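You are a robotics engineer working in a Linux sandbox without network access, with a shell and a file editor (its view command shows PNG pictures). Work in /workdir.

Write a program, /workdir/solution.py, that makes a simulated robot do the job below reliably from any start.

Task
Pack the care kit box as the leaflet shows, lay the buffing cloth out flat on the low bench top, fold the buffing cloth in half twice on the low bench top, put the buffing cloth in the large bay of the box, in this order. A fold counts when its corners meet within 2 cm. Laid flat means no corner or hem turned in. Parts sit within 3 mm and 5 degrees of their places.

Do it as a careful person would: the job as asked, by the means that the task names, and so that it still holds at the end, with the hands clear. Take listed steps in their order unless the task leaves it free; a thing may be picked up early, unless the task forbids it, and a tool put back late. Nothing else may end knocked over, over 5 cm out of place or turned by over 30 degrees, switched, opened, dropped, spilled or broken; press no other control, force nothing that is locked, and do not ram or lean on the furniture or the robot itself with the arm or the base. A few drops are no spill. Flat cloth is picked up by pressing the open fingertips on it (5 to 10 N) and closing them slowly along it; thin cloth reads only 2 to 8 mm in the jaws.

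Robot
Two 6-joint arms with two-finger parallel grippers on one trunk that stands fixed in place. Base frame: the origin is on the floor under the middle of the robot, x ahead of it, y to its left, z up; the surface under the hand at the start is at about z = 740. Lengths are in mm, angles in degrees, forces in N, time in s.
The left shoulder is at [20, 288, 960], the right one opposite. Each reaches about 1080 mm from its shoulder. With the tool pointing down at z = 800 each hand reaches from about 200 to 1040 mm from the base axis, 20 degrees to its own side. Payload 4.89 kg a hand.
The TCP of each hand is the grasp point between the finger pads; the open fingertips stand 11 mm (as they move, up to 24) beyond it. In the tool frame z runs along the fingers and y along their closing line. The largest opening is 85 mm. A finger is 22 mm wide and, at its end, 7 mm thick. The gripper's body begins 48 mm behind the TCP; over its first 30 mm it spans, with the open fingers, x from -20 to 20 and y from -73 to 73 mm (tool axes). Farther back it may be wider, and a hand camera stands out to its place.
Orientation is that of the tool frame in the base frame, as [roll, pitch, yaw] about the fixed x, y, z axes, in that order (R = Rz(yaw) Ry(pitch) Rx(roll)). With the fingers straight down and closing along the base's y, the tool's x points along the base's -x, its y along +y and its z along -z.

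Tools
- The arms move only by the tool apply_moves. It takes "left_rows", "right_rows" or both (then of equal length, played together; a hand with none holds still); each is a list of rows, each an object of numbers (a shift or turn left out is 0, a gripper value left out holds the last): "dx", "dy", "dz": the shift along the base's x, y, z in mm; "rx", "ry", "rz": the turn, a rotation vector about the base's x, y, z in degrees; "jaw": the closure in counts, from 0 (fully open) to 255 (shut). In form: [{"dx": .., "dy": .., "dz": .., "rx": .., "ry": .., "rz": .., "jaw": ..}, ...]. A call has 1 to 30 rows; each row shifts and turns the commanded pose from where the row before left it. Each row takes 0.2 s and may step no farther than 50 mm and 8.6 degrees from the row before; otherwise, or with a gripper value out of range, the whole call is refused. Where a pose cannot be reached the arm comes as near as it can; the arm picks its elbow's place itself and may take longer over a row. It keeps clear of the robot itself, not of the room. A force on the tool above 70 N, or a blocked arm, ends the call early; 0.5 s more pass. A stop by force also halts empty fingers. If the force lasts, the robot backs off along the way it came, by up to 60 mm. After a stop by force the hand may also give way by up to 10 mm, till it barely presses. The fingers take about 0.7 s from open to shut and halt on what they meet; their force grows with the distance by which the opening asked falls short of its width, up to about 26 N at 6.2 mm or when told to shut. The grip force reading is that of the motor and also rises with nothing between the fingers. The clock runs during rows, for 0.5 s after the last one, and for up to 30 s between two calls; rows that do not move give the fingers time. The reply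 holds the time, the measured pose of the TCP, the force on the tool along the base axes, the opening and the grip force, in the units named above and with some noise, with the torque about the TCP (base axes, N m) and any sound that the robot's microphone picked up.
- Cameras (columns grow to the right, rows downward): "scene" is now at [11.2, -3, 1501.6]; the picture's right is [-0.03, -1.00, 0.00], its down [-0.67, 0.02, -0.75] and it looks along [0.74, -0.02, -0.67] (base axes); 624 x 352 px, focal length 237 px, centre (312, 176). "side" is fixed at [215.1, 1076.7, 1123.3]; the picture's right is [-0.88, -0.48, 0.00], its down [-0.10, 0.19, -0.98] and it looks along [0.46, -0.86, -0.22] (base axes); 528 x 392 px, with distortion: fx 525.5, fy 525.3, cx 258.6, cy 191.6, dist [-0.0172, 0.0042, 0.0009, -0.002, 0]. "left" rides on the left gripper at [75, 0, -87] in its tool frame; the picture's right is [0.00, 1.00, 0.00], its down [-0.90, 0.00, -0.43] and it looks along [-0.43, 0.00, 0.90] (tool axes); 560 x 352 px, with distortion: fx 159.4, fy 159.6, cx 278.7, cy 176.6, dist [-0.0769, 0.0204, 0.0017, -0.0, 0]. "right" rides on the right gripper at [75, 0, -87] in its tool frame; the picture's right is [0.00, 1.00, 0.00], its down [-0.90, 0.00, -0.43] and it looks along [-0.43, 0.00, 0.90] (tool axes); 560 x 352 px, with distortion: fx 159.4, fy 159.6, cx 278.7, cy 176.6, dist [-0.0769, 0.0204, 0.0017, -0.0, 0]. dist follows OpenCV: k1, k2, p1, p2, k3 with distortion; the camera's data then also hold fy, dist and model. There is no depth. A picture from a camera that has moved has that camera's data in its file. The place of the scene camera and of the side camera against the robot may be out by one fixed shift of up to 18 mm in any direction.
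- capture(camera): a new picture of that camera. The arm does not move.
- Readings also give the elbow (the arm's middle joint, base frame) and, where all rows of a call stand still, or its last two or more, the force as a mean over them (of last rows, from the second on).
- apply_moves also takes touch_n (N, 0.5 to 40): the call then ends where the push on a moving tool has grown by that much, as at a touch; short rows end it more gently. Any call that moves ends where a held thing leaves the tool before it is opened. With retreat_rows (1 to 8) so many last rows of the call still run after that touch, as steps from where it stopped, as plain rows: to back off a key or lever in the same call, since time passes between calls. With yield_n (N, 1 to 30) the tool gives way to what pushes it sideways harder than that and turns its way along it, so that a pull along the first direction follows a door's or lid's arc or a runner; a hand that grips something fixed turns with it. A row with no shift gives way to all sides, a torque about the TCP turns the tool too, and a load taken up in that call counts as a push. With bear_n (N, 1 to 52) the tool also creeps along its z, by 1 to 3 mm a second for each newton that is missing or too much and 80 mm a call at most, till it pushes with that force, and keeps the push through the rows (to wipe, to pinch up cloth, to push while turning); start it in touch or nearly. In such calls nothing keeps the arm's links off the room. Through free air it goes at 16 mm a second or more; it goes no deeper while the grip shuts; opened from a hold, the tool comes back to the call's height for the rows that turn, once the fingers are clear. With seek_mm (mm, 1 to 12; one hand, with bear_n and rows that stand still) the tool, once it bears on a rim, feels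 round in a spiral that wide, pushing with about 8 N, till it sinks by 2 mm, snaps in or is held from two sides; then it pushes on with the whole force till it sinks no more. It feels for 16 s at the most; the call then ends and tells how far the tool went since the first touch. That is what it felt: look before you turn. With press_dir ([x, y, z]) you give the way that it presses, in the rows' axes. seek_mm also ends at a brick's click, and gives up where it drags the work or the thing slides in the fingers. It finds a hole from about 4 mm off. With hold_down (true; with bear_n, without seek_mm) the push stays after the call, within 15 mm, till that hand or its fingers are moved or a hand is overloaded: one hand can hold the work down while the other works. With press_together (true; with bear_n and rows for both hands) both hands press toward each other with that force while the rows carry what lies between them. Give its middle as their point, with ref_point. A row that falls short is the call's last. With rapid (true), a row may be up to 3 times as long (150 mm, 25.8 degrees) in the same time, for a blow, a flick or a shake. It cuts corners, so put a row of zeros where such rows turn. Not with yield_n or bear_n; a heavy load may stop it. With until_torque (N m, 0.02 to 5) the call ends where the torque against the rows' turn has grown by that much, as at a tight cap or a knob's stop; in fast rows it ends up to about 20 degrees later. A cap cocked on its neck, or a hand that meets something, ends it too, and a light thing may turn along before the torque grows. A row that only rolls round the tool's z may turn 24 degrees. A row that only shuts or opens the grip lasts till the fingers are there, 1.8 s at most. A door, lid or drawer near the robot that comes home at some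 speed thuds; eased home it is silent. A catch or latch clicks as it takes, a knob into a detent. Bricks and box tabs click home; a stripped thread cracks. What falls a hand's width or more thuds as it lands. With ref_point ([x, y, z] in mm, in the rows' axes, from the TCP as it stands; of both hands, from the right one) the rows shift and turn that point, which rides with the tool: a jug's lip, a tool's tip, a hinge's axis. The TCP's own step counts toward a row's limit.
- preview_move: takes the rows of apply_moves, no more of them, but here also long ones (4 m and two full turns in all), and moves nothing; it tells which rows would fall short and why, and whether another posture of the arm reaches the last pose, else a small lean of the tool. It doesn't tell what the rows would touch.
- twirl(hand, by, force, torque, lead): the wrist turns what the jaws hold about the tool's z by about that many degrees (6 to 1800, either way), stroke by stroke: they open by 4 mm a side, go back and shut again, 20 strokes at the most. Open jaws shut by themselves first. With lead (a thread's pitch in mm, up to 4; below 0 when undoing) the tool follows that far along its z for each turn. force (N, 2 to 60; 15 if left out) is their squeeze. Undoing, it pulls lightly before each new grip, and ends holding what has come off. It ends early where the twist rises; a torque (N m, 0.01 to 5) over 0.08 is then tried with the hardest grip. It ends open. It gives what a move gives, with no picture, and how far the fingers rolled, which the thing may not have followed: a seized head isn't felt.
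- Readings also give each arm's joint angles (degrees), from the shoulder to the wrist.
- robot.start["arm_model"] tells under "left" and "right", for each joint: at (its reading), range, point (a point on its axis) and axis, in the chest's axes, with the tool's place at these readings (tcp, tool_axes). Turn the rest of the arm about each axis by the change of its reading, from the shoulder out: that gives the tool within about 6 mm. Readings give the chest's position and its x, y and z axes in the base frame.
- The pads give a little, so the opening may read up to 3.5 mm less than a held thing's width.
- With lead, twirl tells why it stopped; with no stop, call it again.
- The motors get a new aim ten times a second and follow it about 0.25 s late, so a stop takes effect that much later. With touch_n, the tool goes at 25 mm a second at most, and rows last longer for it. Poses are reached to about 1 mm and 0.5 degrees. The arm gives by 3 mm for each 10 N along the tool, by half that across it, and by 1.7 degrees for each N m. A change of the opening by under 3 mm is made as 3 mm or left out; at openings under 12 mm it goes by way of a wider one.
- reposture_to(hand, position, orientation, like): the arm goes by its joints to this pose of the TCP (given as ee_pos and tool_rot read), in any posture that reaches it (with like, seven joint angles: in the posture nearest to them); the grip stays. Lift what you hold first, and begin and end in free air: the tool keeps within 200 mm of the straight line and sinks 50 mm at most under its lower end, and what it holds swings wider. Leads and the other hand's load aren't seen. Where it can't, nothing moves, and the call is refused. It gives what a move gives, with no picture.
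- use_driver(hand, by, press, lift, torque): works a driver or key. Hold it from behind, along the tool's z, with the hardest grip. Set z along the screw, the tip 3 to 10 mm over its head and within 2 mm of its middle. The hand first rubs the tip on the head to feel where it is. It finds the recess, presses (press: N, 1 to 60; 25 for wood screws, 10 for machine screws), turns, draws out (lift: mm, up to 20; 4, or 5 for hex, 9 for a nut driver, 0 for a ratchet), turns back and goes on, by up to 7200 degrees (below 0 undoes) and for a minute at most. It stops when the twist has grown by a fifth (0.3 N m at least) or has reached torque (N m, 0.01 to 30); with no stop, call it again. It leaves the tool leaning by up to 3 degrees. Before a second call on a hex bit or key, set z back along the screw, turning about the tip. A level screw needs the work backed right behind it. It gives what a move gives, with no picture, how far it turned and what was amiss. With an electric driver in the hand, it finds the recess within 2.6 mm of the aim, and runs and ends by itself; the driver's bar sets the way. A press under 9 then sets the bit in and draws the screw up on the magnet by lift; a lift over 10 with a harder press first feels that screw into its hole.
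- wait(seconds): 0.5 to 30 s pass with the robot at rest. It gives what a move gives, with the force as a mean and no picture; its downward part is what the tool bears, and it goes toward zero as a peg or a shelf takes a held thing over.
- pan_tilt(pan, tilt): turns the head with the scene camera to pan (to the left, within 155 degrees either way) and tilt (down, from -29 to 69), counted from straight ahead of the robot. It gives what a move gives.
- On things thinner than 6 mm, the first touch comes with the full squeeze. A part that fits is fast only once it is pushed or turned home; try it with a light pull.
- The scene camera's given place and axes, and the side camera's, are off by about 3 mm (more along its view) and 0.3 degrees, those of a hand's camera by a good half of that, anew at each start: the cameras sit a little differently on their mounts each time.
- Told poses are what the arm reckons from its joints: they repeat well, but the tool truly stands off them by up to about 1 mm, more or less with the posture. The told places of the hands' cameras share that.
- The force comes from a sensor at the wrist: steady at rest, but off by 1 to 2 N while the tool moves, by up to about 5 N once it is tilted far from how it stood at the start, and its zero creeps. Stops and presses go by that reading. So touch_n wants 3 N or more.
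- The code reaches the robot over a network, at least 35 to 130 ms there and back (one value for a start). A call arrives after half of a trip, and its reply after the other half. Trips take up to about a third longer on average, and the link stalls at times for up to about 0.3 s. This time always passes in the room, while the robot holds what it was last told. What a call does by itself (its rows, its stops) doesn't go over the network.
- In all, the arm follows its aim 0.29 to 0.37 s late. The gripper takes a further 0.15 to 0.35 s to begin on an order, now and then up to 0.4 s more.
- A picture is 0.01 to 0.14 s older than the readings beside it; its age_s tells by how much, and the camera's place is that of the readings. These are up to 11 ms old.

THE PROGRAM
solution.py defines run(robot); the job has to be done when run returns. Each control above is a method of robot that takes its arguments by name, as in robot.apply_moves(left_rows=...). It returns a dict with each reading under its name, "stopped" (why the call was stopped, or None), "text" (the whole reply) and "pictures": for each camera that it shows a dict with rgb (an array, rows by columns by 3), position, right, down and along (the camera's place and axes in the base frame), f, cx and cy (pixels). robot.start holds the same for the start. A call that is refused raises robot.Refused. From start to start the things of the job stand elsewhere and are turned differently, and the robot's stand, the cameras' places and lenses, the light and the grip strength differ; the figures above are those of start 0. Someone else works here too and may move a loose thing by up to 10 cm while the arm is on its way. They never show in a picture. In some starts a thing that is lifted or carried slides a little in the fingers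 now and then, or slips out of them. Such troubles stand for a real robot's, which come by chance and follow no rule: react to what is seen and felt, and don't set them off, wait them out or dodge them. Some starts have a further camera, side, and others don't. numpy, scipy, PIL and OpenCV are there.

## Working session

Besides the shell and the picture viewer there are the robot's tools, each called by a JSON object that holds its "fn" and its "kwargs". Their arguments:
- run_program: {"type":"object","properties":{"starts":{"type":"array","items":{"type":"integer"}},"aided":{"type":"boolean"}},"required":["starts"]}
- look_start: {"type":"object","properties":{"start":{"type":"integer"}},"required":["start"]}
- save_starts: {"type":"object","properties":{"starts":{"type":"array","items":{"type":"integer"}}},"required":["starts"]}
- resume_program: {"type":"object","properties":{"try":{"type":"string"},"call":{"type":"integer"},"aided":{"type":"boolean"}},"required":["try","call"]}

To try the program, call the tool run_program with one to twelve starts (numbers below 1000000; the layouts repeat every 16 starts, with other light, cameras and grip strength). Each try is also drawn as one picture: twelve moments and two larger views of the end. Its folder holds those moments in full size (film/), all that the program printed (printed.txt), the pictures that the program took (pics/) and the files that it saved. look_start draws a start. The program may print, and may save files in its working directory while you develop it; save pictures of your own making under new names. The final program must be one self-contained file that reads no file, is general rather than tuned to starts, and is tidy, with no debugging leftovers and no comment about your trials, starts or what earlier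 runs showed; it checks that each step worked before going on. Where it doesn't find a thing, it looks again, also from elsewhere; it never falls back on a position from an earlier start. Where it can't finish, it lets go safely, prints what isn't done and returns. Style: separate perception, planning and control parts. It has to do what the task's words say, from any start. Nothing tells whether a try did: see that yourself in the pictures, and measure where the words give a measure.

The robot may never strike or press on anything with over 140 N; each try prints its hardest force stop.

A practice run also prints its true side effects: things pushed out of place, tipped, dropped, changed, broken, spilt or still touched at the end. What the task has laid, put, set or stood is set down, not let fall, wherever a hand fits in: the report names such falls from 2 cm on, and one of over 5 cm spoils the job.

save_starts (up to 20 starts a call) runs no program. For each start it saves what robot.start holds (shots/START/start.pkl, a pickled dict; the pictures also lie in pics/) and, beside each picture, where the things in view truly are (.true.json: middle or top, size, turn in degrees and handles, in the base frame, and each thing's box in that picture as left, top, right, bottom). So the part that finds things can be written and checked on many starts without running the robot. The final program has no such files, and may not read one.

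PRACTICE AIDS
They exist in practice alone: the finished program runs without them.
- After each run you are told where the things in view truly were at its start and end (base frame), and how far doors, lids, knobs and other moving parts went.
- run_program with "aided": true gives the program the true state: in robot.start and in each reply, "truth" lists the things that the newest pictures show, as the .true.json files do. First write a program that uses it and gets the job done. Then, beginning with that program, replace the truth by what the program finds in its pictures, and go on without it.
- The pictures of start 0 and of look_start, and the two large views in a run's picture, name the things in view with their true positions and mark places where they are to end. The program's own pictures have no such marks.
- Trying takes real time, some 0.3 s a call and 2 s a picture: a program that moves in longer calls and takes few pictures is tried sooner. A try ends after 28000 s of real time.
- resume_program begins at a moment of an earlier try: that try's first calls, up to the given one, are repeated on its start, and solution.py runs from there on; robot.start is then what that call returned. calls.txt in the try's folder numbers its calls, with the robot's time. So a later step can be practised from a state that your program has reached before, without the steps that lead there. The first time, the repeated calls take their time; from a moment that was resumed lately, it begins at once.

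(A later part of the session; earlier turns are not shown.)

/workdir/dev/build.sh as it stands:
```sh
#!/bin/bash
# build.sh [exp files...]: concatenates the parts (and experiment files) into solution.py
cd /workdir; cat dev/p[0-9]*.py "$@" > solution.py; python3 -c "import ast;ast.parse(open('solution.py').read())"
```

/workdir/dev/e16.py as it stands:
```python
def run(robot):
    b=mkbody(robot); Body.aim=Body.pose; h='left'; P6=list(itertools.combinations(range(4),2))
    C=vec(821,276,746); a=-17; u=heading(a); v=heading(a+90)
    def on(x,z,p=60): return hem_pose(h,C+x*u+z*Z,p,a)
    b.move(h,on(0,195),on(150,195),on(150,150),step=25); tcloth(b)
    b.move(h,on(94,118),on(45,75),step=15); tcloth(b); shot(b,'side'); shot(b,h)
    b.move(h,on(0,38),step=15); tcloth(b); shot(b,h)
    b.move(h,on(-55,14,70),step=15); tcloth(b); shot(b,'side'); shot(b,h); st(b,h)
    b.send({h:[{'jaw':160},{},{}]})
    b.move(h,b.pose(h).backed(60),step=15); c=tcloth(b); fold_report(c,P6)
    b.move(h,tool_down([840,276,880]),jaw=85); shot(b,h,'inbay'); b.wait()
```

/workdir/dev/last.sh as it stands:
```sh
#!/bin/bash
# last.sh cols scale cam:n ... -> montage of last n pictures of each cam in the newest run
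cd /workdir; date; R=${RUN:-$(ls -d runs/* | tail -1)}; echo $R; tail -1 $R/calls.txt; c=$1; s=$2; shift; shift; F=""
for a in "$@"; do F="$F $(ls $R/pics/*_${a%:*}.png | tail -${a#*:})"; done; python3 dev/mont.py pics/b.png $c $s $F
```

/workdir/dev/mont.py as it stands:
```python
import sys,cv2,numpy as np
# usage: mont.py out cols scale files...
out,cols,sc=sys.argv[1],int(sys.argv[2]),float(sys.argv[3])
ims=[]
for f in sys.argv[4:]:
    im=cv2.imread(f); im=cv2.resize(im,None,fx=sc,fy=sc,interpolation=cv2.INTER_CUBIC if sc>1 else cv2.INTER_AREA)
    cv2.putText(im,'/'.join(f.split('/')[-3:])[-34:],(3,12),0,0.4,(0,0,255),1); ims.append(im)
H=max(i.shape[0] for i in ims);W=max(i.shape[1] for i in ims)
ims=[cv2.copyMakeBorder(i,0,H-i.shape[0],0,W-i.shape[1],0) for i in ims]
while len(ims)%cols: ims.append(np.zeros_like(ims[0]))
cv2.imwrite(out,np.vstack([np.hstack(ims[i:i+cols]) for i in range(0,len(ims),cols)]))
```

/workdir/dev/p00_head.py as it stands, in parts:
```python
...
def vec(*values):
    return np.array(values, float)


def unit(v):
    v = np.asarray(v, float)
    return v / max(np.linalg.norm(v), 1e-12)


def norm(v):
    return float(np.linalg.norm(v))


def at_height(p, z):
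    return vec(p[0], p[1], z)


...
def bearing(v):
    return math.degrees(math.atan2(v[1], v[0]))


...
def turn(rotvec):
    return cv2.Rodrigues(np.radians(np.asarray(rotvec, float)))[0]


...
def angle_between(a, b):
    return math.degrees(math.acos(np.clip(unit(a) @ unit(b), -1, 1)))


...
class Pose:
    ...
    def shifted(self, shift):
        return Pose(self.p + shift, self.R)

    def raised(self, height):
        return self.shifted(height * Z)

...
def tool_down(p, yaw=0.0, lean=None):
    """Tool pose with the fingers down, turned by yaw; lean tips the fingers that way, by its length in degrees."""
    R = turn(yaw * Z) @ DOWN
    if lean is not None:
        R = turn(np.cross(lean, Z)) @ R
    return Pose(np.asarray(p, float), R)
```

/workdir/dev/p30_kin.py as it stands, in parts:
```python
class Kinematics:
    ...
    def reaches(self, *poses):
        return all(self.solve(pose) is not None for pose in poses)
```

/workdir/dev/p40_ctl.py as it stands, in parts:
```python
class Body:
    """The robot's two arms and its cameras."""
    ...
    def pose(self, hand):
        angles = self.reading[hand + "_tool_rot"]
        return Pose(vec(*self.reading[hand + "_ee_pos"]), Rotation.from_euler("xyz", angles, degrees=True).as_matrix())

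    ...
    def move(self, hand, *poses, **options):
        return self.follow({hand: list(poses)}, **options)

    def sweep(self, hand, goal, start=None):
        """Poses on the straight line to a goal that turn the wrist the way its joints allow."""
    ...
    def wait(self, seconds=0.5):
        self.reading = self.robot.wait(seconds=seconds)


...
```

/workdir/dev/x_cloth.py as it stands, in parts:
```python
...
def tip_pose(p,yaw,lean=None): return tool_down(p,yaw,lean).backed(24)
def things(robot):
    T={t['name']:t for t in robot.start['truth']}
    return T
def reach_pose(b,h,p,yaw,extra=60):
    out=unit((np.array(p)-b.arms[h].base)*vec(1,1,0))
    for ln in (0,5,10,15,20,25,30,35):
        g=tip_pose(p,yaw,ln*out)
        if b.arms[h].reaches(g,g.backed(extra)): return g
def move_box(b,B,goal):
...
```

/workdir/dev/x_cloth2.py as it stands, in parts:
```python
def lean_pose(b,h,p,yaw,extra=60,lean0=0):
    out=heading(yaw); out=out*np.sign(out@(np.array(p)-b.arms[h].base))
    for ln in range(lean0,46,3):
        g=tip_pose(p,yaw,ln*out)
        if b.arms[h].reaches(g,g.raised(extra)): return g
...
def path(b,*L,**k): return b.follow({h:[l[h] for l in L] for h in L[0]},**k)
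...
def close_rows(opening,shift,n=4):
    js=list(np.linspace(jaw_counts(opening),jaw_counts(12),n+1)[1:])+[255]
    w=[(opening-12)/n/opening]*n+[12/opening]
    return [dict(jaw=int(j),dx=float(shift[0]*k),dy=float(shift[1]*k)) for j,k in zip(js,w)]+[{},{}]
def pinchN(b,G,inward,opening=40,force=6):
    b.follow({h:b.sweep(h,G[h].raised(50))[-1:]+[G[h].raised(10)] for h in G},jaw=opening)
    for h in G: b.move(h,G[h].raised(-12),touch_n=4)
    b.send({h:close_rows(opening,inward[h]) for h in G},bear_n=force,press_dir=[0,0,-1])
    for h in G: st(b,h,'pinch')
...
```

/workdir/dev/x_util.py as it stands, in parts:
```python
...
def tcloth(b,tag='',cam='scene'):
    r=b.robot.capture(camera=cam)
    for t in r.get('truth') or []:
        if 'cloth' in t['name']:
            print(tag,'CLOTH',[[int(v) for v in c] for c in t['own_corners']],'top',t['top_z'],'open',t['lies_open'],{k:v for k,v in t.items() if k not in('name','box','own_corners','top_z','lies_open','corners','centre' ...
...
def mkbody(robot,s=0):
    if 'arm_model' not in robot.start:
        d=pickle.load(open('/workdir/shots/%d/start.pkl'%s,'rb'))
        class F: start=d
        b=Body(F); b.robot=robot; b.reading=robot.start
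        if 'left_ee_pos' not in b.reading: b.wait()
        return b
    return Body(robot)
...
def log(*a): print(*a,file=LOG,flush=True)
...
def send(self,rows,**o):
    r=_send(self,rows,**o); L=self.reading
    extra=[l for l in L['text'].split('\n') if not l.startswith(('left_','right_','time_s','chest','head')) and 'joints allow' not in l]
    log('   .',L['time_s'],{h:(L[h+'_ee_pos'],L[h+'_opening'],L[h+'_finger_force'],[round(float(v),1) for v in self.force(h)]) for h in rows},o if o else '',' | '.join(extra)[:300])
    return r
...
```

{"fn": "resume_program", "kwargs": {"try": "021_start0", "call": 136, "aided": true}}

```text
start 0: the program ran to its end; ended at 214 s after 19 calls; force stops 0; side effects: none; picture: runs/022_start0/film.png
truly, at the start (base frame, mm): care kit box middle [812.0, 246.0, 756.0], turned 163.0 degrees; box divider middle [658.0, -471.0, 762.0], turned -105.0 degrees; well rack middle [750.0, -535.0, 767.0], turned -90.0 degrees; board oil bottle middle [959.0, -512.0, 794.0], turned 79.0 degrees; beeswax tin middle [847.0, -463.0, 769.0], turned 2.0 degrees; wax applicator middle [919.0, -368.0, 754.0], turned 153.0 degrees; sanding cork middle [904.0, -493.0, 776.0], turned -40.0 degrees; buffing cloth middle [836.0, -201.0, 757.0], its own corners [[710.0, -202.0, 743.0], [812.0, -231.0, 741.0], [938.0, -119.0, 741.0], [830.0, -276.0, 741.0]], 27% lying open; low bench top top [1010.0, -200.0, 740.0], turned -90.0 degrees; large bay of the box top [821.0, 276.0, 746.0], turned 163.0 degrees; care kit job board middle [805.0, -535.0, 750.0], turned -90.0 degrees
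truly, at the end (base frame, mm): care kit box middle [812.0, 246.0, 756.0], turned 163.0 degrees; box divider middle [658.0, -471.0, 762.0], turned -105.0 degrees; well rack middle [750.0, -535.0, 767.0], turned -90.0 degrees; board oil bottle middle [959.0, -512.0, 794.0], turned 79.0 degrees; beeswax tin middle [847.0, -463.0, 769.0], turned 2.0 degrees; wax applicator middle [919.0, -368.0, 754.0], turned 153.0 degrees; sanding cork middle [904.0, -493.0, 776.0], turned -40.0 degrees; buffing cloth middle [821.0, 281.0, 750.0], its own corners [[917.0, 317.0, 748.0], [862.0, 330.0, 751.0], [906.0, 330.0, 747.0], [910.0, 323.0, 748.0]], 26% lying open; low bench top top [1010.0, -200.0, 740.0], turned -90.0 degrees; large bay of the box top [821.0, 276.0, 746.0], turned 163.0 degrees; mdf backing board middle [1130.0, 350.0, 749.0], turned -90.0 degrees; care kit job board middle [805.0, -535.0, 750.0], turned -90.0 degrees
 CLOTH [[979, 283, 759], [1007, 285, 773], [961, 284, 764], [976, 289, 761]] top 911.0 open 0.09 {}
 CLOTH [[998, 288, 759], [989, 284, 770], [966, 311, 741], [991, 295, 759]] top 836.0 open 0.21 {}
 CLOTH [[937, 312, 785], [902, 320, 752], [934, 324, 766], [934, 319, 776]] top 799.0 open 0.2 {}
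 CLOTH [[917, 317, 748], [863, 330, 751], [906, 330, 747], [911, 323, 748]] top 779.0 open 0.25 {}
 t 204.9 left [761.0, 294.9, 782.6] [160.1, 0.1, 73.2] F [ 0.6 -1.8  1.4] open 3.2 25.9  wall 158
 CLOTH [[917, 317, 748], [862, 330, 751], [906, 330, 747], [910, 323, 748]] top 779.0 open 0.26 {}
GAPS [57, 17, 9, 44, 49, 8]
```

```bash
cd /workdir; dev/last.sh 3 1 left:4 side:2
```

```text
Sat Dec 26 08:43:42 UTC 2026
runs/022_start0
155 213.7 s wait
```

View /workdir/pics/b.png

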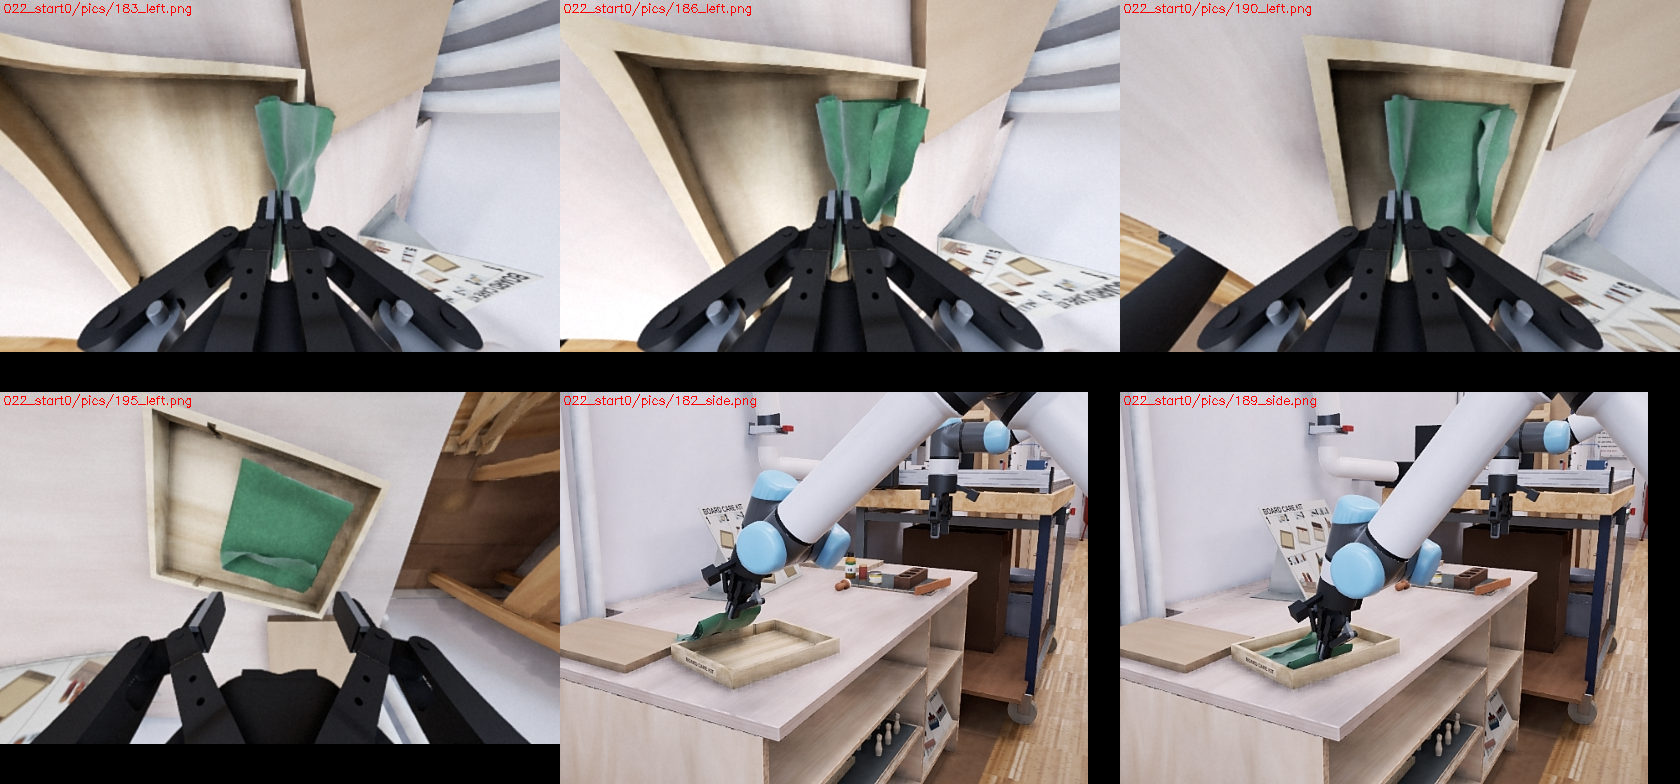

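```bash
cd /workdir; python3 - <<'E'
s=open('dev/e16.py').read()
s=s.replace("on(0,195),on(150,195),on(150,150)","on(0,195),on(130,195),on(135,158)").replace("on(94,118),on(45,75)","on(94,135),on(30,108)").replace("on(0,38)","on(-10,85),on(-38,52,65)")
open('dev/e16.py','w').write(s)
E
dev/build.sh dev/x_util.py dev/x_cloth.py dev/x_cloth2.py dev/e16.py
```

```text
(no output)
```

{"fn": "resume_program", "kwargs": {"try": "021_start0", "call": 136, "aided": true}}

```text
start 0: the program ran to its end; ended at 214 s after 19 calls; force stops 0; side effects: none; picture: runs/023_start0/film.png
truly, at the start (base frame, mm): care kit box middle [812.0, 246.0, 756.0], turned 163.0 degrees; box divider middle [658.0, -471.0, 762.0], turned -105.0 degrees; well rack middle [750.0, -535.0, 767.0], turned -90.0 degrees; board oil bottle middle [959.0, -512.0, 794.0], turned 79.0 degrees; beeswax tin middle [847.0, -463.0, 769.0], turned 2.0 degrees; wax applicator middle [919.0, -368.0, 754.0], turned 153.0 degrees; sanding cork middle [904.0, -493.0, 776.0], turned -40.0 degrees; buffing cloth middle [836.0, -201.0, 757.0], its own corners [[710.0, -202.0, 743.0], [812.0, -231.0, 741.0], [938.0, -119.0, 741.0], [830.0, -276.0, 741.0]], 27% lying open; low bench top top [1010.0, -200.0, 740.0], turned -90.0 degrees; large bay of the box top [821.0, 276.0, 746.0], turned 163.0 degrees; care kit job board middle [805.0, -535.0, 750.0], turned -90.0 degrees
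truly, at the end (base frame, mm): care kit box middle [812.0, 246.0, 756.0], turned 163.0 degrees; box divider middle [658.0, -471.0, 762.0], turned -105.0 degrees; well rack middle [750.0, -535.0, 767.0], turned -90.0 degrees; board oil bottle middle [959.0, -512.0, 794.0], turned 79.0 degrees; beeswax tin middle [847.0, -463.0, 769.0], turned 2.0 degrees; wax applicator middle [919.0, -368.0, 754.0], turned 153.0 degrees; sanding cork middle [904.0, -493.0, 776.0], turned -40.0 degrees; buffing cloth middle [822.0, 281.0, 749.0], its own corners [[915.0, 320.0, 748.0], [906.0, 316.0, 759.0], [903.0, 333.0, 747.0], [909.0, 327.0, 748.0]], 26% lying open; low bench top top [1010.0, -200.0, 740.0], turned -90.0 degrees; large bay of the box top [821.0, 276.0, 746.0], turned 163.0 degrees; mdf backing board middle [1130.0, 350.0, 749.0], turned -90.0 degrees; care kit job board middle [805.0, -535.0, 750.0], turned -90.0 degrees
 CLOTH [[968, 287, 763], [990, 289, 780], [945, 287, 771], [964, 293, 768]] top 918.0 open 0.08 {}
 CLOTH [[960, 305, 756], [960, 297, 771], [950, 317, 762], [958, 310, 762]] top 870.0 open 0.19 {}
 CLOTH [[915, 320, 748], [906, 316, 759], [903, 333, 747], [909, 327, 748]] top 814.0 open 0.22 {}
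 CLOTH [[915, 320, 748], [906, 315, 759], [903, 333, 747], [909, 327, 748]] top 778.0 open 0.25 {}
 t 205.1 left [760.3, 294.2, 782.8] [159.8, 0.2, 73.1] F [ 0.7 -1.3  1.3] open 3.2 25.7  wall 80
 CLOTH [[915, 320, 748], [906, 316, 759], [903, 333, 747], [909, 327, 748]] top 762.0 open 0.26 {}
GAPS [15, 18, 9, 21, 16, 9]
```

```bash
cd /workdir; dev/last.sh 4 0.8 left:4
```

```text
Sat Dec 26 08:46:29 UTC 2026
runs/023_start0
155 214.0 s wait
```

View /workdir/pics/b.png

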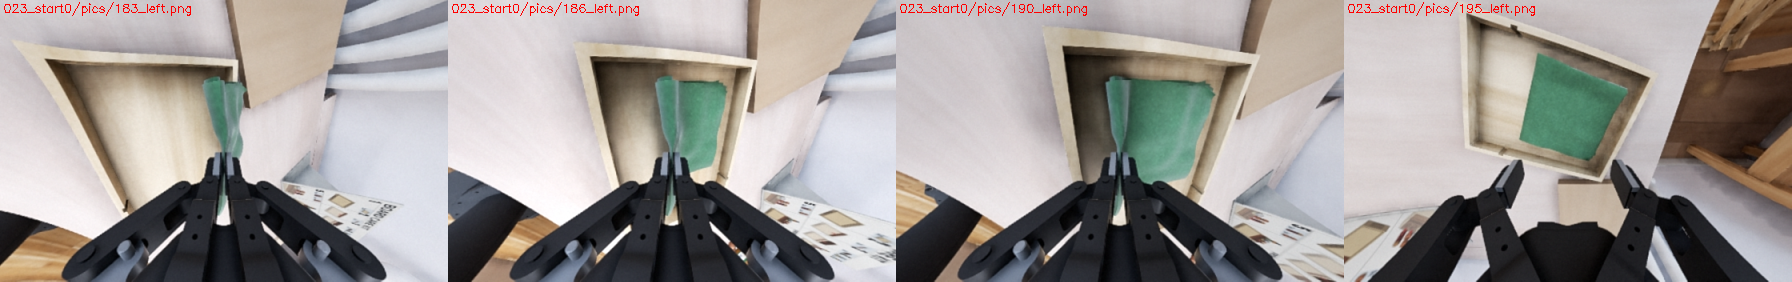

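```bash
cd /workdir
cat dev/e5.py dev/e6.py; python3 - <<'E'
import pickle,cv2,numpy as np,glob
ims=[]
for s in (1,2,3,4,5,8,10,11):
    D=pickle.load(open(f'runs/008_start{s}/survey.pkl','rb'))
    for d in D['D']:
        if d['tag'].startswith('cloth'):
            p=d['pic']; C=np.array(D['T']['buffing cloth']['own_corners']); m=np.array(D['T']['buffing cloth']['centre'])
            xs,ys=np.meshgrid(np.arange(200,-200,-1.),np.arange(200,-200,-1.),indexing='ij')
            P=np.stack([m[0]+xs,m[1]+ys,np.full_like(xs,745)],-1).reshape(-1,3)
            Rm=np.array([p['right'],p['down'],p['along']]); Q=(P-p['position'])@Rm.T
            uv=cv2.projectPoints(Q,np.zeros(3),np.zeros(3),np.array([[p['f'],0,p['cx']],[0,p['fy'],p['cy']],[0,0,1]]),np.array(p['dist']))[0].reshape(400,400,2).astype('f')
            im=cv2.remap(p['rgb'][...,::-1].copy(),uv[...,0],uv[...,1],cv2.INTER_CUBIC)
            for i,c in enumerate(C): cv2.putText(im,str(i),(int(200-(c[1]-m[1]))-4,int(200-(c[0]-m[0]))+4),0,.5,(0,0,255),1)
            ims.append(im); break
cv2.imwrite('pics/b.png',np.vstack([np.hstack(ims[:4]),np.hstack(ims[4:8])]))
E
```

```text
def tip_pose(p,yaw,lean=None): return tool_down(p,yaw,lean).backed(22)
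def run(robot):
    b=mkbody(robot); h='right'
    b.move('left',tool_down([700,30,900],-90))
    # watch with left camera
    b.move('left',tool_down([720,-80,800],-100,lean=35*heading(-100)))
    for (op,inset,yaw,n) in ((40,30,45,2),(40,30,45,5),(55,38,45,2),(40,32,-45,2),(30,25,45,4)):
        c=tcloth(b); d=unit((c[3]-c[1])*vec(1,1,0))
        print('--- pinch',op,inset,yaw,n)
        g=tool_down(at_height(c[3]-inset*d,741),yaw)
        pinch(b,h,g,opening=op,n=n)
        p=b.pose(h)
        b.move(h,p.raised(40).shifted(-8*d),step=15); st(b,h,'lift'); shot(b,'left'); tcloth(b,cam=h)
        b.move(h,p.raised(3),step=15); b.set_jaw(h,op); b.move(h,p.raised(60))
    tcloth(b,cam=h)
def run(robot):
    b=mkbody(robot); T=things(robot); bx=T['care kit box']
    B=Pose(vec(*bx['centre']),turn(bx['yaw']*Z))
    if B.p[1]<200: move_box(b,B,Pose(vec(780,320,756),turn(90*Z)))
    c=np.array(T['buffing cloth']['own_corners']); m=vec(*T['buffing cloth']['centre'])
    b.move('left',tool_down([600,50,950]))
    b.move('right',tool_down([m[0],m[1],950])); shot(b,'right','heap')
    yl=cpinch(b,'left',c[0],unit(vec(-1,0,0)),opening=44,inset=28,yaw=0)
    b.move('left',tool_down([690,-130,800],-20),step=20)
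    c=tcloth(b,cam='right')
    yr=cpinch(b,'right',c[2],unit(vec(0.25,1,0)),yaw=76)
    b.follow({'left':[tool_down([680,-20,900],-45),tool_down([730,110,1100],-90)],'right':[tool_down([880,-180,900],-10),tool_down([730,-120,1100],-90)]},step=30); st(b,'left'); st(b,'right'); tcloth(b); shot(b,'side')
    b.follow({'left':[tool_down([730,160,1100],-90)],'right':[tool_down([730,-170,1100],-90)]},step=15); st(b,'left'); st(b,'right'); tcloth(b); shot(b,'side')
    b.follow({'left':[tool_down([880,100,980],-90,5*X),tool_down([690,100,790],-90)],'right':[tool_down([880,-225,980],-90,5*X),tool_down([690,-225,790],-90)]},step=20); st(b,'left'); st(b,'right'); tcloth(b); shot(b,'side')
    b.set_jaw('right',40); b.move('right',b.pose('right').raised(80)); b.move('right',tool_down([850,-130,930],0)); shot(b,'right','tri'); tcloth(b,cam='right'); b.wait()
```

View /workdir/pics/b.png

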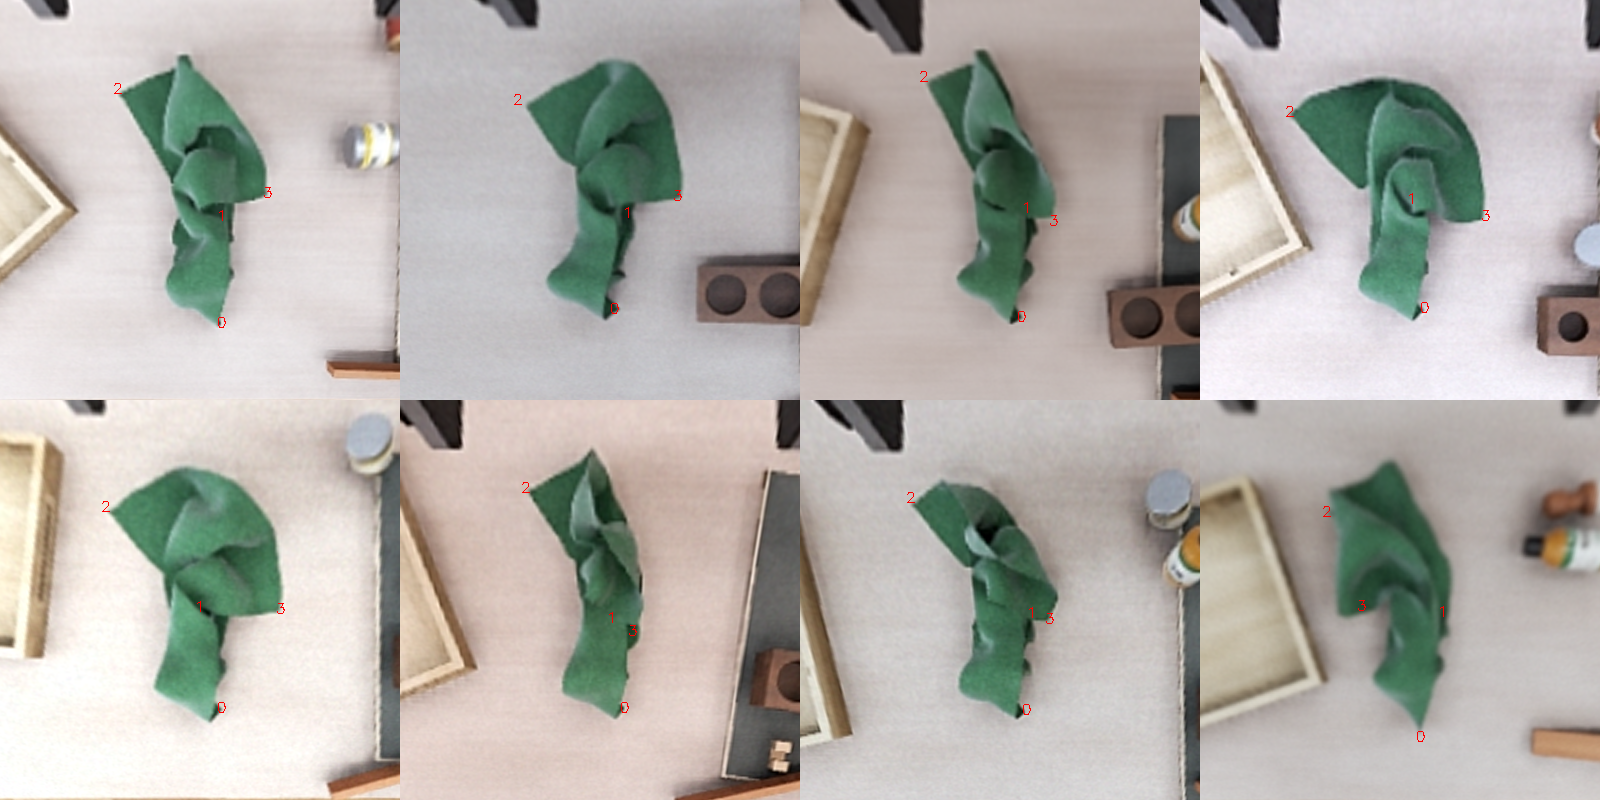

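```bash
cd /workdir; cat > dev/e17.py <<'E'
def high_pose(b,h,p,yaw):
    out=unit((np.array(p)-b.arms[h].base)*vec(1,1,0))
    for ln in range(0,70,5):
        g=tip_pose(p,yaw,ln*out)
        if b.arms[h].reaches(g,g.shifted(15*out)): return g
def run(robot):
    Body.aim=Body.pose
    b=mkbody(robot); T=things(robot); bx=T['care kit box']; h='right'; o='left'
    B=Pose(vec(*bx['centre']),turn(bx['yaw']*Z))
    b.move(h,tool_down([650,-400,1000]))
    move_box(b,B,Pose(vec(780,350,756),turn(180*Z)))
    c=np.array(T['buffing cloth']['own_corners']); m=vec(*T['buffing cloth']['centre'])
    b.move(o,tool_down([600,300,1000]))
    d=unit(vec(0.25,1,0)); yaw=bearing(-d)+180   # cloth leaves toward the camera side
    g=lean_pose(b,h,at_height(c[2]-28*d,741),yaw) 
    if g is None or angle_between(g.R[:,2],-Z)>25:
        p=at_height(c[2]-45*d,741); g=reach_pose(b,h,p,0); b.move(h,g.raised(70),g.raised(10),jaw=0); b.move(h,g.raised(-12),touch_n=3)
        b.send({h:[{}]+[dict(dx=-15)]*8+[{}]},bear_n=4,press_dir=[0,0,-1]); b.move(h,b.pose(h).raised(80)); c=tcloth(b)
        g=lean_pose(b,h,at_height(c[2]-28*d,741),yaw)
    b.move(h,*b.sweep(h,g.raised(70)),jaw=40)
    pinchN(b,{h:g},{h:0*X})
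    D=[]
    for yw in (90,0,-90,-150,90):
        # yaw 90: cloth leaves toward -y (against trailing); yaw -90: toward +y (trailing, natural)
        top=high_pose(b,h,[740,110,1135],yw)
        b.move(h,*b.sweep(h,tip_pose([720,-130,1050],yw)),top,step=40)
        b.move(h,high_pose(b,h,[750,40,1080],yw),tip_pose([760,-270,800],yw),step=30)
        b.move(o,tool_down([830,20,1000]))
        r=robot.capture(camera=o); t=[t for t in r['truth'] if 'cloth' in t['name']][0]
        D.append(dict(yaw=yw,pic=r['pictures'][o],t=t,reading=b.reading)); log(yw,t)
        b.move(o,tool_down([600,350,1000])); b.wait()
    pickle.dump(D,open('drape.pkl','wb'))
E
python3 - <<'E'
s=open('/workdir/dev/x_cloth2.py').read()
s=s.replace("""    return [dict(jaw=int(j),dx=float(shift[0]*k),dy=float(shift[1]*k)) for j,k in zip(js,w)]+[{},{}]""","""    if norm(shift)==0: return [dict(jaw=int(j)) for j in js]+[{}]
    return [dict(jaw=int(j),dx=float(shift[0]/n),dy=float(shift[1]/n)) for j in js[:-1]]+[{},{'jaw':255},{}]""")
open('/workdir/dev/x_cloth2.py','w').write(s)
E
dev/build.sh dev/x_util.py dev/x_cloth.py dev/x_cloth2.py dev/e17.py; cat > dev/top.py <<'E'
import cv2,numpy as np
def topview(p,m,z=742,half=(200,200),res=1.):
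    xs,ys=np.meshgrid(np.arange(half[0],-half[0],-res),np.arange(half[1],-half[1],-res),indexing='ij')
    P=np.stack([m[0]+xs,m[1]+ys,np.full_like(xs,z)],-1).reshape(-1,3)
    Rm=np.array([p['right'],p['down'],p['along']]); Q=(P-p['position'])@Rm.T
    uv=cv2.projectPoints(Q,np.zeros(3),np.zeros(3),np.array([[p['f'],0,p['cx']],[0,p.get('fy',p['f']),p['cy']],[0,0,1]]),np.array(p.get('dist',[0.]*5)))[0].reshape(*xs.shape,2).astype('f')
    im=cv2.remap(p['rgb'][...,::-1].copy(),uv[...,0],uv[...,1],cv2.INTER_CUBIC)
    return im,lambda c:(int((half[1]-(c[1]-m[1]))/res),int((half[0]-(c[0]-m[0]))/res))
def grid(ims,cols):
    ims=list(ims)
    while len(ims)%cols: ims.append(np.zeros_like(ims[0]))
    return np.vstack([np.hstack(ims[i:i+cols]) for i in range(0,len(ims),cols)])
E
```

```text
(no output)
```

{"fn": "run_program", "kwargs": {"starts": [0,2,5,8], "aided": true}}

```text
start 0: the program crashed; ended at 75 s after 30 calls; force stops 0; side effects: care cloth is still touched; picture: runs/024_start0/film.png
truly, at the start (base frame, mm): care kit box middle [812.0, 246.0, 756.0], turned 163.0 degrees; box divider middle [658.0, -471.0, 762.0], turned -105.0 degrees; well rack middle [750.0, -535.0, 767.0], turned -90.0 degrees; board oil bottle middle [959.0, -512.0, 794.0], turned 79.0 degrees; beeswax tin middle [847.0, -463.0, 769.0], turned 2.0 degrees; wax applicator middle [919.0, -368.0, 754.0], turned 153.0 degrees; sanding cork middle [904.0, -493.0, 776.0], turned -40.0 degrees; buffing cloth middle [836.0, -201.0, 757.0], its own corners [[710.0, -202.0, 743.0], [812.0, -231.0, 741.0], [938.0, -119.0, 741.0], [830.0, -276.0, 741.0]], 27% lying open; low bench top top [1010.0, -200.0, 740.0], turned -90.0 degrees; large bay of the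 box top [821.0, 276.0, 746.0], turned 163.0 degrees; care kit job board middle [805.0, -535.0, 750.0], turned -90.0 degrees
truly, at the end (base frame, mm): care kit box middle [779.0, 349.0, 756.0], turned 179.0 degrees; box divider middle [658.0, -471.0, 762.0], turned -105.0 degrees; well rack middle [750.0, -535.0, 767.0], turned -90.0 degrees; board oil bottle middle [959.0, -512.0, 794.0], turned 79.0 degrees; beeswax tin middle [847.0, -463.0, 769.0], turned 2.0 degrees; wax applicator middle [919.0, -368.0, 754.0], turned 153.0 degrees; sanding cork middle [904.0, -493.0, 776.0], turned -40.0 degrees; buffing cloth middle [752.0, -100.0, 756.0], its own corners [[753.0, 65.0, 741.0], [834.0, -118.0, 741.0], [759.0, -297.0, 816.0], [782.0, -68.0, 741.0]], 34% lying open; low bench top top [1010.0, -200.0, 740.0], turned -90.0 degrees; large bay of the box top [780.0, 380.0, 746.0], turned 179.0 degrees; care kit job board middle [805.0, -535.0, 750.0], turned -90.0 degrees; care kit leaflet middle [1203.0, -281.0, 873.0], turned -82.0 degrees
pinch t 27.6 right [931.7, -146.9, 765.1] [-179.7, 3.0, -103.9] F [-1.04  0.57  6.67] open 1.9 25.2  wall 39
Traceback (most recent call last):
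  File "solution.py", line 384, in run
    b.move(h,*b.sweep(h,tip_pose([720,-130,1050],yw)),top,step=40)
    ~~~~~~^^^^^^^^^^^^^^^^^^^^^^^^^^^^^^^^^^^^^^^^^^^^^^^^^^^^^^^^
  File "solution.py", line 221, in move
    return self.follow({hand: list(poses)}, **options)
           ~~~~~~~~~~~^^^^^^^^^^^^^^^^^^^^^^^^^^^^^^^^
  File "solution.py", line 203, in follow
    legs = {hand: np.r_[goal.p - now[hand].p, turn_of(goal.R @ now[hand].R.T)] for hand, goal in zip(paths, goals)}
                        ^^^^^^
AttributeError: 'NoneType' object has no attribute 'p'

start 2: the program crashed; ended at 69 s after 31 calls; force stops 0; side effects: care cloth is still touched; picture: runs/024_start2/film.png
truly, at the start (base frame, mm): care kit box middle [787.0, 272.0, 756.0], turned 15.0 degrees; box divider middle [630.0, -441.0, 749.0], turned 107.0 degrees; well rack middle [733.0, -365.0, 766.0], turned -91.0 degrees; board oil bottle middle [887.0, -659.0, 757.0], turned 2.0 degrees; beeswax tin middle [915.0, -533.0, 769.0], turned -25.0 degrees; wax applicator middle [898.0, -411.0, 776.0], turned -57.0 degrees; sanding cork middle [818.0, -551.0, 776.0], turned 16.0 degrees; buffing cloth middle [825.0, -179.0, 758.0], its own corners [[716.0, -192.0, 741.0], [812.0, -205.0, 741.0], [925.0, -95.0, 741.0], [829.0, -255.0, 741.0]], 26% lying open; low bench top top [1010.0, -150.0, 740.0], turned -90.0 degrees; large bay of the box top [795.0, 242.0, 746.0], turned 15.0 degrees; care kit job board middle [805.0, -485.0, 750.0], turned -90.0 degrees
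truly, at the end (base frame, mm): care kit box middle [780.0, 349.0, 756.0], turned -180.0 degrees; box divider middle [630.0, -441.0, 749.0], turned 107.0 degrees; well rack middle [733.0, -365.0, 766.0], turned -91.0 degrees; board oil bottle middle [887.0, -659.0, 757.0], turned 2.0 degrees; beeswax tin middle [915.0, -533.0, 769.0], turned -25.0 degrees; wax applicator middle [898.0, -411.0, 776.0], turned -57.0 degrees; sanding cork middle [818.0, -551.0, 776.0], turned 16.0 degrees; buffing cloth middle [724.0, -99.0, 758.0], its own corners [[703.0, 86.0, 741.0], [762.0, -48.0, 746.0], [759.0, -295.0, 820.0], [776.0, -69.0, 741.0]], 31% lying open; low bench top top [1010.0, -150.0, 740.0], turned -90.0 degrees; large bay of the box top [780.0, 380.0, 746.0], turned -180.0 degrees; care kit job board middle [805.0, -485.0, 750.0], turned -90.0 degrees; mdf backing board middle [1130.0, 400.0, 749.0], turned -90.0 degrees; care kit leaflet middle [1195.0, -150.0, 873.0], turned -90.0 degrees
pinch t 33.0 right [918.6, -122.4, 765.1] [-179.7, -0.3, -103.9] F [-2.1  -1.45  6.11] open 2.4 6.5  wall 54
Traceback (most recent call last):
  File "solution.py", line 384, in run
    b.move(h,*b.sweep(h,tip_pose([720,-130,1050],yw)),top,step=40)
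    ~~~~~~^^^^^^^^^^^^^^^^^^^^^^^^^^^^^^^^^^^^^^^^^^^^^^^^^^^^^^^^
  File "solution.py", line 221, in move
    return self.follow({hand: list(poses)}, **options)
           ~~~~~~~~~~~^^^^^^^^^^^^^^^^^^^^^^^^^^^^^^^^
  File "solution.py", line 203, in follow
    legs = {hand: np.r_[goal.p - now[hand].p, turn_of(goal.R @ now[hand].R.T)] for hand, goal in zip(paths, goals)}
                        ^^^^^^
AttributeError: 'NoneType' object has no attribute 'p'

start 5: the program crashed; ended at 87 s after 31 calls; force stops 0; side effects: care cloth is still touched; picture: runs/024_start5/film.png
truly, at the start (base frame, mm): care kit box middle [870.0, 84.0, 756.0], turned -6.0 degrees; box divider middle [652.0, -421.0, 762.0], turned -75.0 degrees; well rack middle [750.0, -485.0, 767.0], turned -90.0 degrees; board oil bottle middle [827.0, -424.0, 794.0], turned 119.0 degrees; beeswax tin middle [953.0, -364.0, 766.0], turned -157.0 degrees; wax applicator middle [891.0, -470.0, 776.0], turned 179.0 degrees; sanding cork middle [878.0, -590.0, 776.0], turned -117.0 degrees; buffing cloth middle [809.0, -201.0, 758.0], its own corners [[701.0, -221.0, 741.0], [802.0, -199.0, 741.0], [902.0, -105.0, 741.0], [800.0, -280.0, 741.0]], 26% lying open; low bench top top [1010.0, -150.0, 740.0], turned -90.0 degrees; large bay of the box top [867.0, 53.0, 746.0], turned -6.0 degrees; care kit job board middle [805.0, -485.0, 750.0], turned -90.0 degrees
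truly, at the end (base frame, mm): care kit box middle [816.0, 268.0, 756.0], turned -28.0 degrees; box divider middle [652.0, -421.0, 762.0], turned -75.0 degrees; well rack middle [750.0, -485.0, 767.0], turned -90.0 degrees; board oil bottle middle [827.0, -424.0, 794.0], turned 119.0 degrees; beeswax tin middle [953.0, -364.0, 766.0], turned -157.0 degrees; wax applicator middle [891.0, -470.0, 776.0], turned 179.0 degrees; sanding cork middle [878.0, -590.0, 776.0], turned -117.0 degrees; buffing cloth middle [776.0, -96.0, 758.0], its own corners [[826.0, 84.0, 744.0], [749.0, -74.0, 741.0], [769.0, -298.0, 802.0], [731.0, -101.0, 741.0]], 39% lying open; low bench top top [1010.0, -150.0, 740.0], turned -90.0 degrees; large bay of the box top [801.0, 240.0, 746.0], turned -28.0 degrees; care kit job board middle [805.0, -485.0, 750.0], turned -90.0 degrees; care kit leaflet middle [1195.0, -150.0, 873.0], turned -90.0 degrees
pinch t 40.9 right [895.3, -131.7, 764.7] [-179.8, -0.2, -103.8] F [-0.23  0.36  6.13] open 2.9 5.7  wall 69
Traceback (most recent call last):
  File "solution.py", line 384, in run
    b.move(h,*b.sweep(h,tip_pose([720,-130,1050],yw)),top,step=40)
    ~~~~~~^^^^^^^^^^^^^^^^^^^^^^^^^^^^^^^^^^^^^^^^^^^^^^^^^^^^^^^^
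  File "solution.py", line 221, in move
    return self.follow({hand: list(poses)}, **options)
           ~~~~~~~~~~~^^^^^^^^^^^^^^^^^^^^^^^^^^^^^^^^
  File "solution.py", line 203, in follow
    legs = {hand: np.r_[goal.p - now[hand].p, turn_of(goal.R @ now[hand].R.T)] for hand, goal in zip(paths, goals)}
                        ^^^^^^
AttributeError: 'NoneType' object has no attribute 'p'

start 8: the program crashed; ended at 83 s after 31 calls; force stops 0; side effects: care cloth is still touched; picture: runs/024_start8/film.png
truly, at the start (base frame, mm): care kit box middle [872.0, 25.0, 756.0], turned -68.0 degrees; box divider middle [676.0, -416.0, 762.0], turned 102.0 degrees; well rack middle [763.0, -489.0, 767.0], turned -98.0 degrees; board oil bottle middle [878.0, -540.0, 794.0], turned 172.0 degrees; beeswax tin middle [837.0, -649.0, 759.0], turned 172.0 degrees; wax applicator middle [939.0, -519.0, 776.0], turned 46.0 degrees; sanding cork middle [925.0, -614.0, 776.0], turned 93.0 degrees; buffing cloth middle [855.0, -248.0, 759.0], its own corners [[747.0, -271.0, 741.0], [837.0, -258.0, 741.0], [967.0, -172.0, 741.0], [824.0, -279.0, 781.0]], 19% lying open; low bench top top [1010.0, -200.0, 740.0], turned -90.0 degrees; large bay of the box top [844.0, 13.0, 746.0], turned -68.0 degrees
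truly, at the end (base frame, mm): care kit box middle [780.0, 350.0, 756.0], turned 180.0 degrees; box divider middle [676.0, -416.0, 762.0], turned 102.0 degrees; well rack middle [763.0, -489.0, 767.0], turned -98.0 degrees; board oil bottle middle [878.0, -540.0, 794.0], turned 172.0 degrees; beeswax tin middle [837.0, -649.0, 759.0], turned 172.0 degrees; wax applicator middle [939.0, -519.0, 776.0], turned 46.0 degrees; sanding cork middle [925.0, -614.0, 776.0], turned 93.0 degrees; buffing cloth middle [747.0, -93.0, 754.0], its own corners [[742.0, 77.0, 744.0], [776.0, -98.0, 742.0], [759.0, -293.0, 794.0], [664.0, -42.0, 757.0]], 33% lying open; low bench top top [1010.0, -200.0, 740.0], turned -90.0 degrees; large bay of the box top [780.0, 381.0, 746.0], turned 180.0 degrees; care kit job board middle [817.0, -497.0, 750.0], turned -98.0 degrees; care kit leaflet middle [1199.0, -196.0, 873.0], turned -89.0 degrees
pinch t 35.7 right [959.8, -203.0, 766.6] [-179.7, 8.6, -104.0] F [-0.37  0.51  6.16] open 2.4 3.4  wall 58
Traceback (most recent call last):
  File "solution.py", line 384, in run
    b.move(h,*b.sweep(h,tip_pose([720,-130,1050],yw)),top,step=40)
    ~~~~~~^^^^^^^^^^^^^^^^^^^^^^^^^^^^^^^^^^^^^^^^^^^^^^^^^^^^^^^^
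  File "solution.py", line 221, in move
    return self.follow({hand: list(poses)}, **options)
           ~~~~~~~~~~~^^^^^^^^^^^^^^^^^^^^^^^^^^^^^^^^
  File "solution.py", line 203, in follow
    legs = {hand: np.r_[goal.p - now[hand].p, turn_of(goal.R @ now[hand].R.T)] for hand, goal in zip(paths, goals)}
                        ^^^^^^
AttributeError: 'NoneType' object has no attribute 'p'
```

```bash
cd /workdir; cat > dev/v_drape.py <<'E'
import sys,glob,pickle; sys.path.insert(0,'dev')
from top import *
ims=[]
for f in sorted(glob.glob(sys.argv[1])):
    D=pickle.load(open(f,'rb'))
    for d in D:
        im,px=topview(d['pic'],[780,-70],half=(210,270),res=1.5)
        for i,c in enumerate(d['t']['own_corners']): u,v=px(c); cv2.putText(im,str(i),(u-4,v+4),0,.5,(0,0,255),1)
        cv2.putText(im,f.split('/')[1]+' '+str(d['yaw']),(3,12),0,.45,(255,0,0),1); ims.append(im)
cv2.imwrite('pics/b.png',grid(ims,len(D)))
E
python3 dev/v_drape.py 'runs/024_*/drape.pkl'
```

```text
Traceback (most recent call last):
  File "/workdir/dev/v_drape.py", line 10, in <module>
    cv2.imwrite('pics/b.png',grid(ims,len(D)))
                                          ^
NameError: name 'D' is not defined
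```

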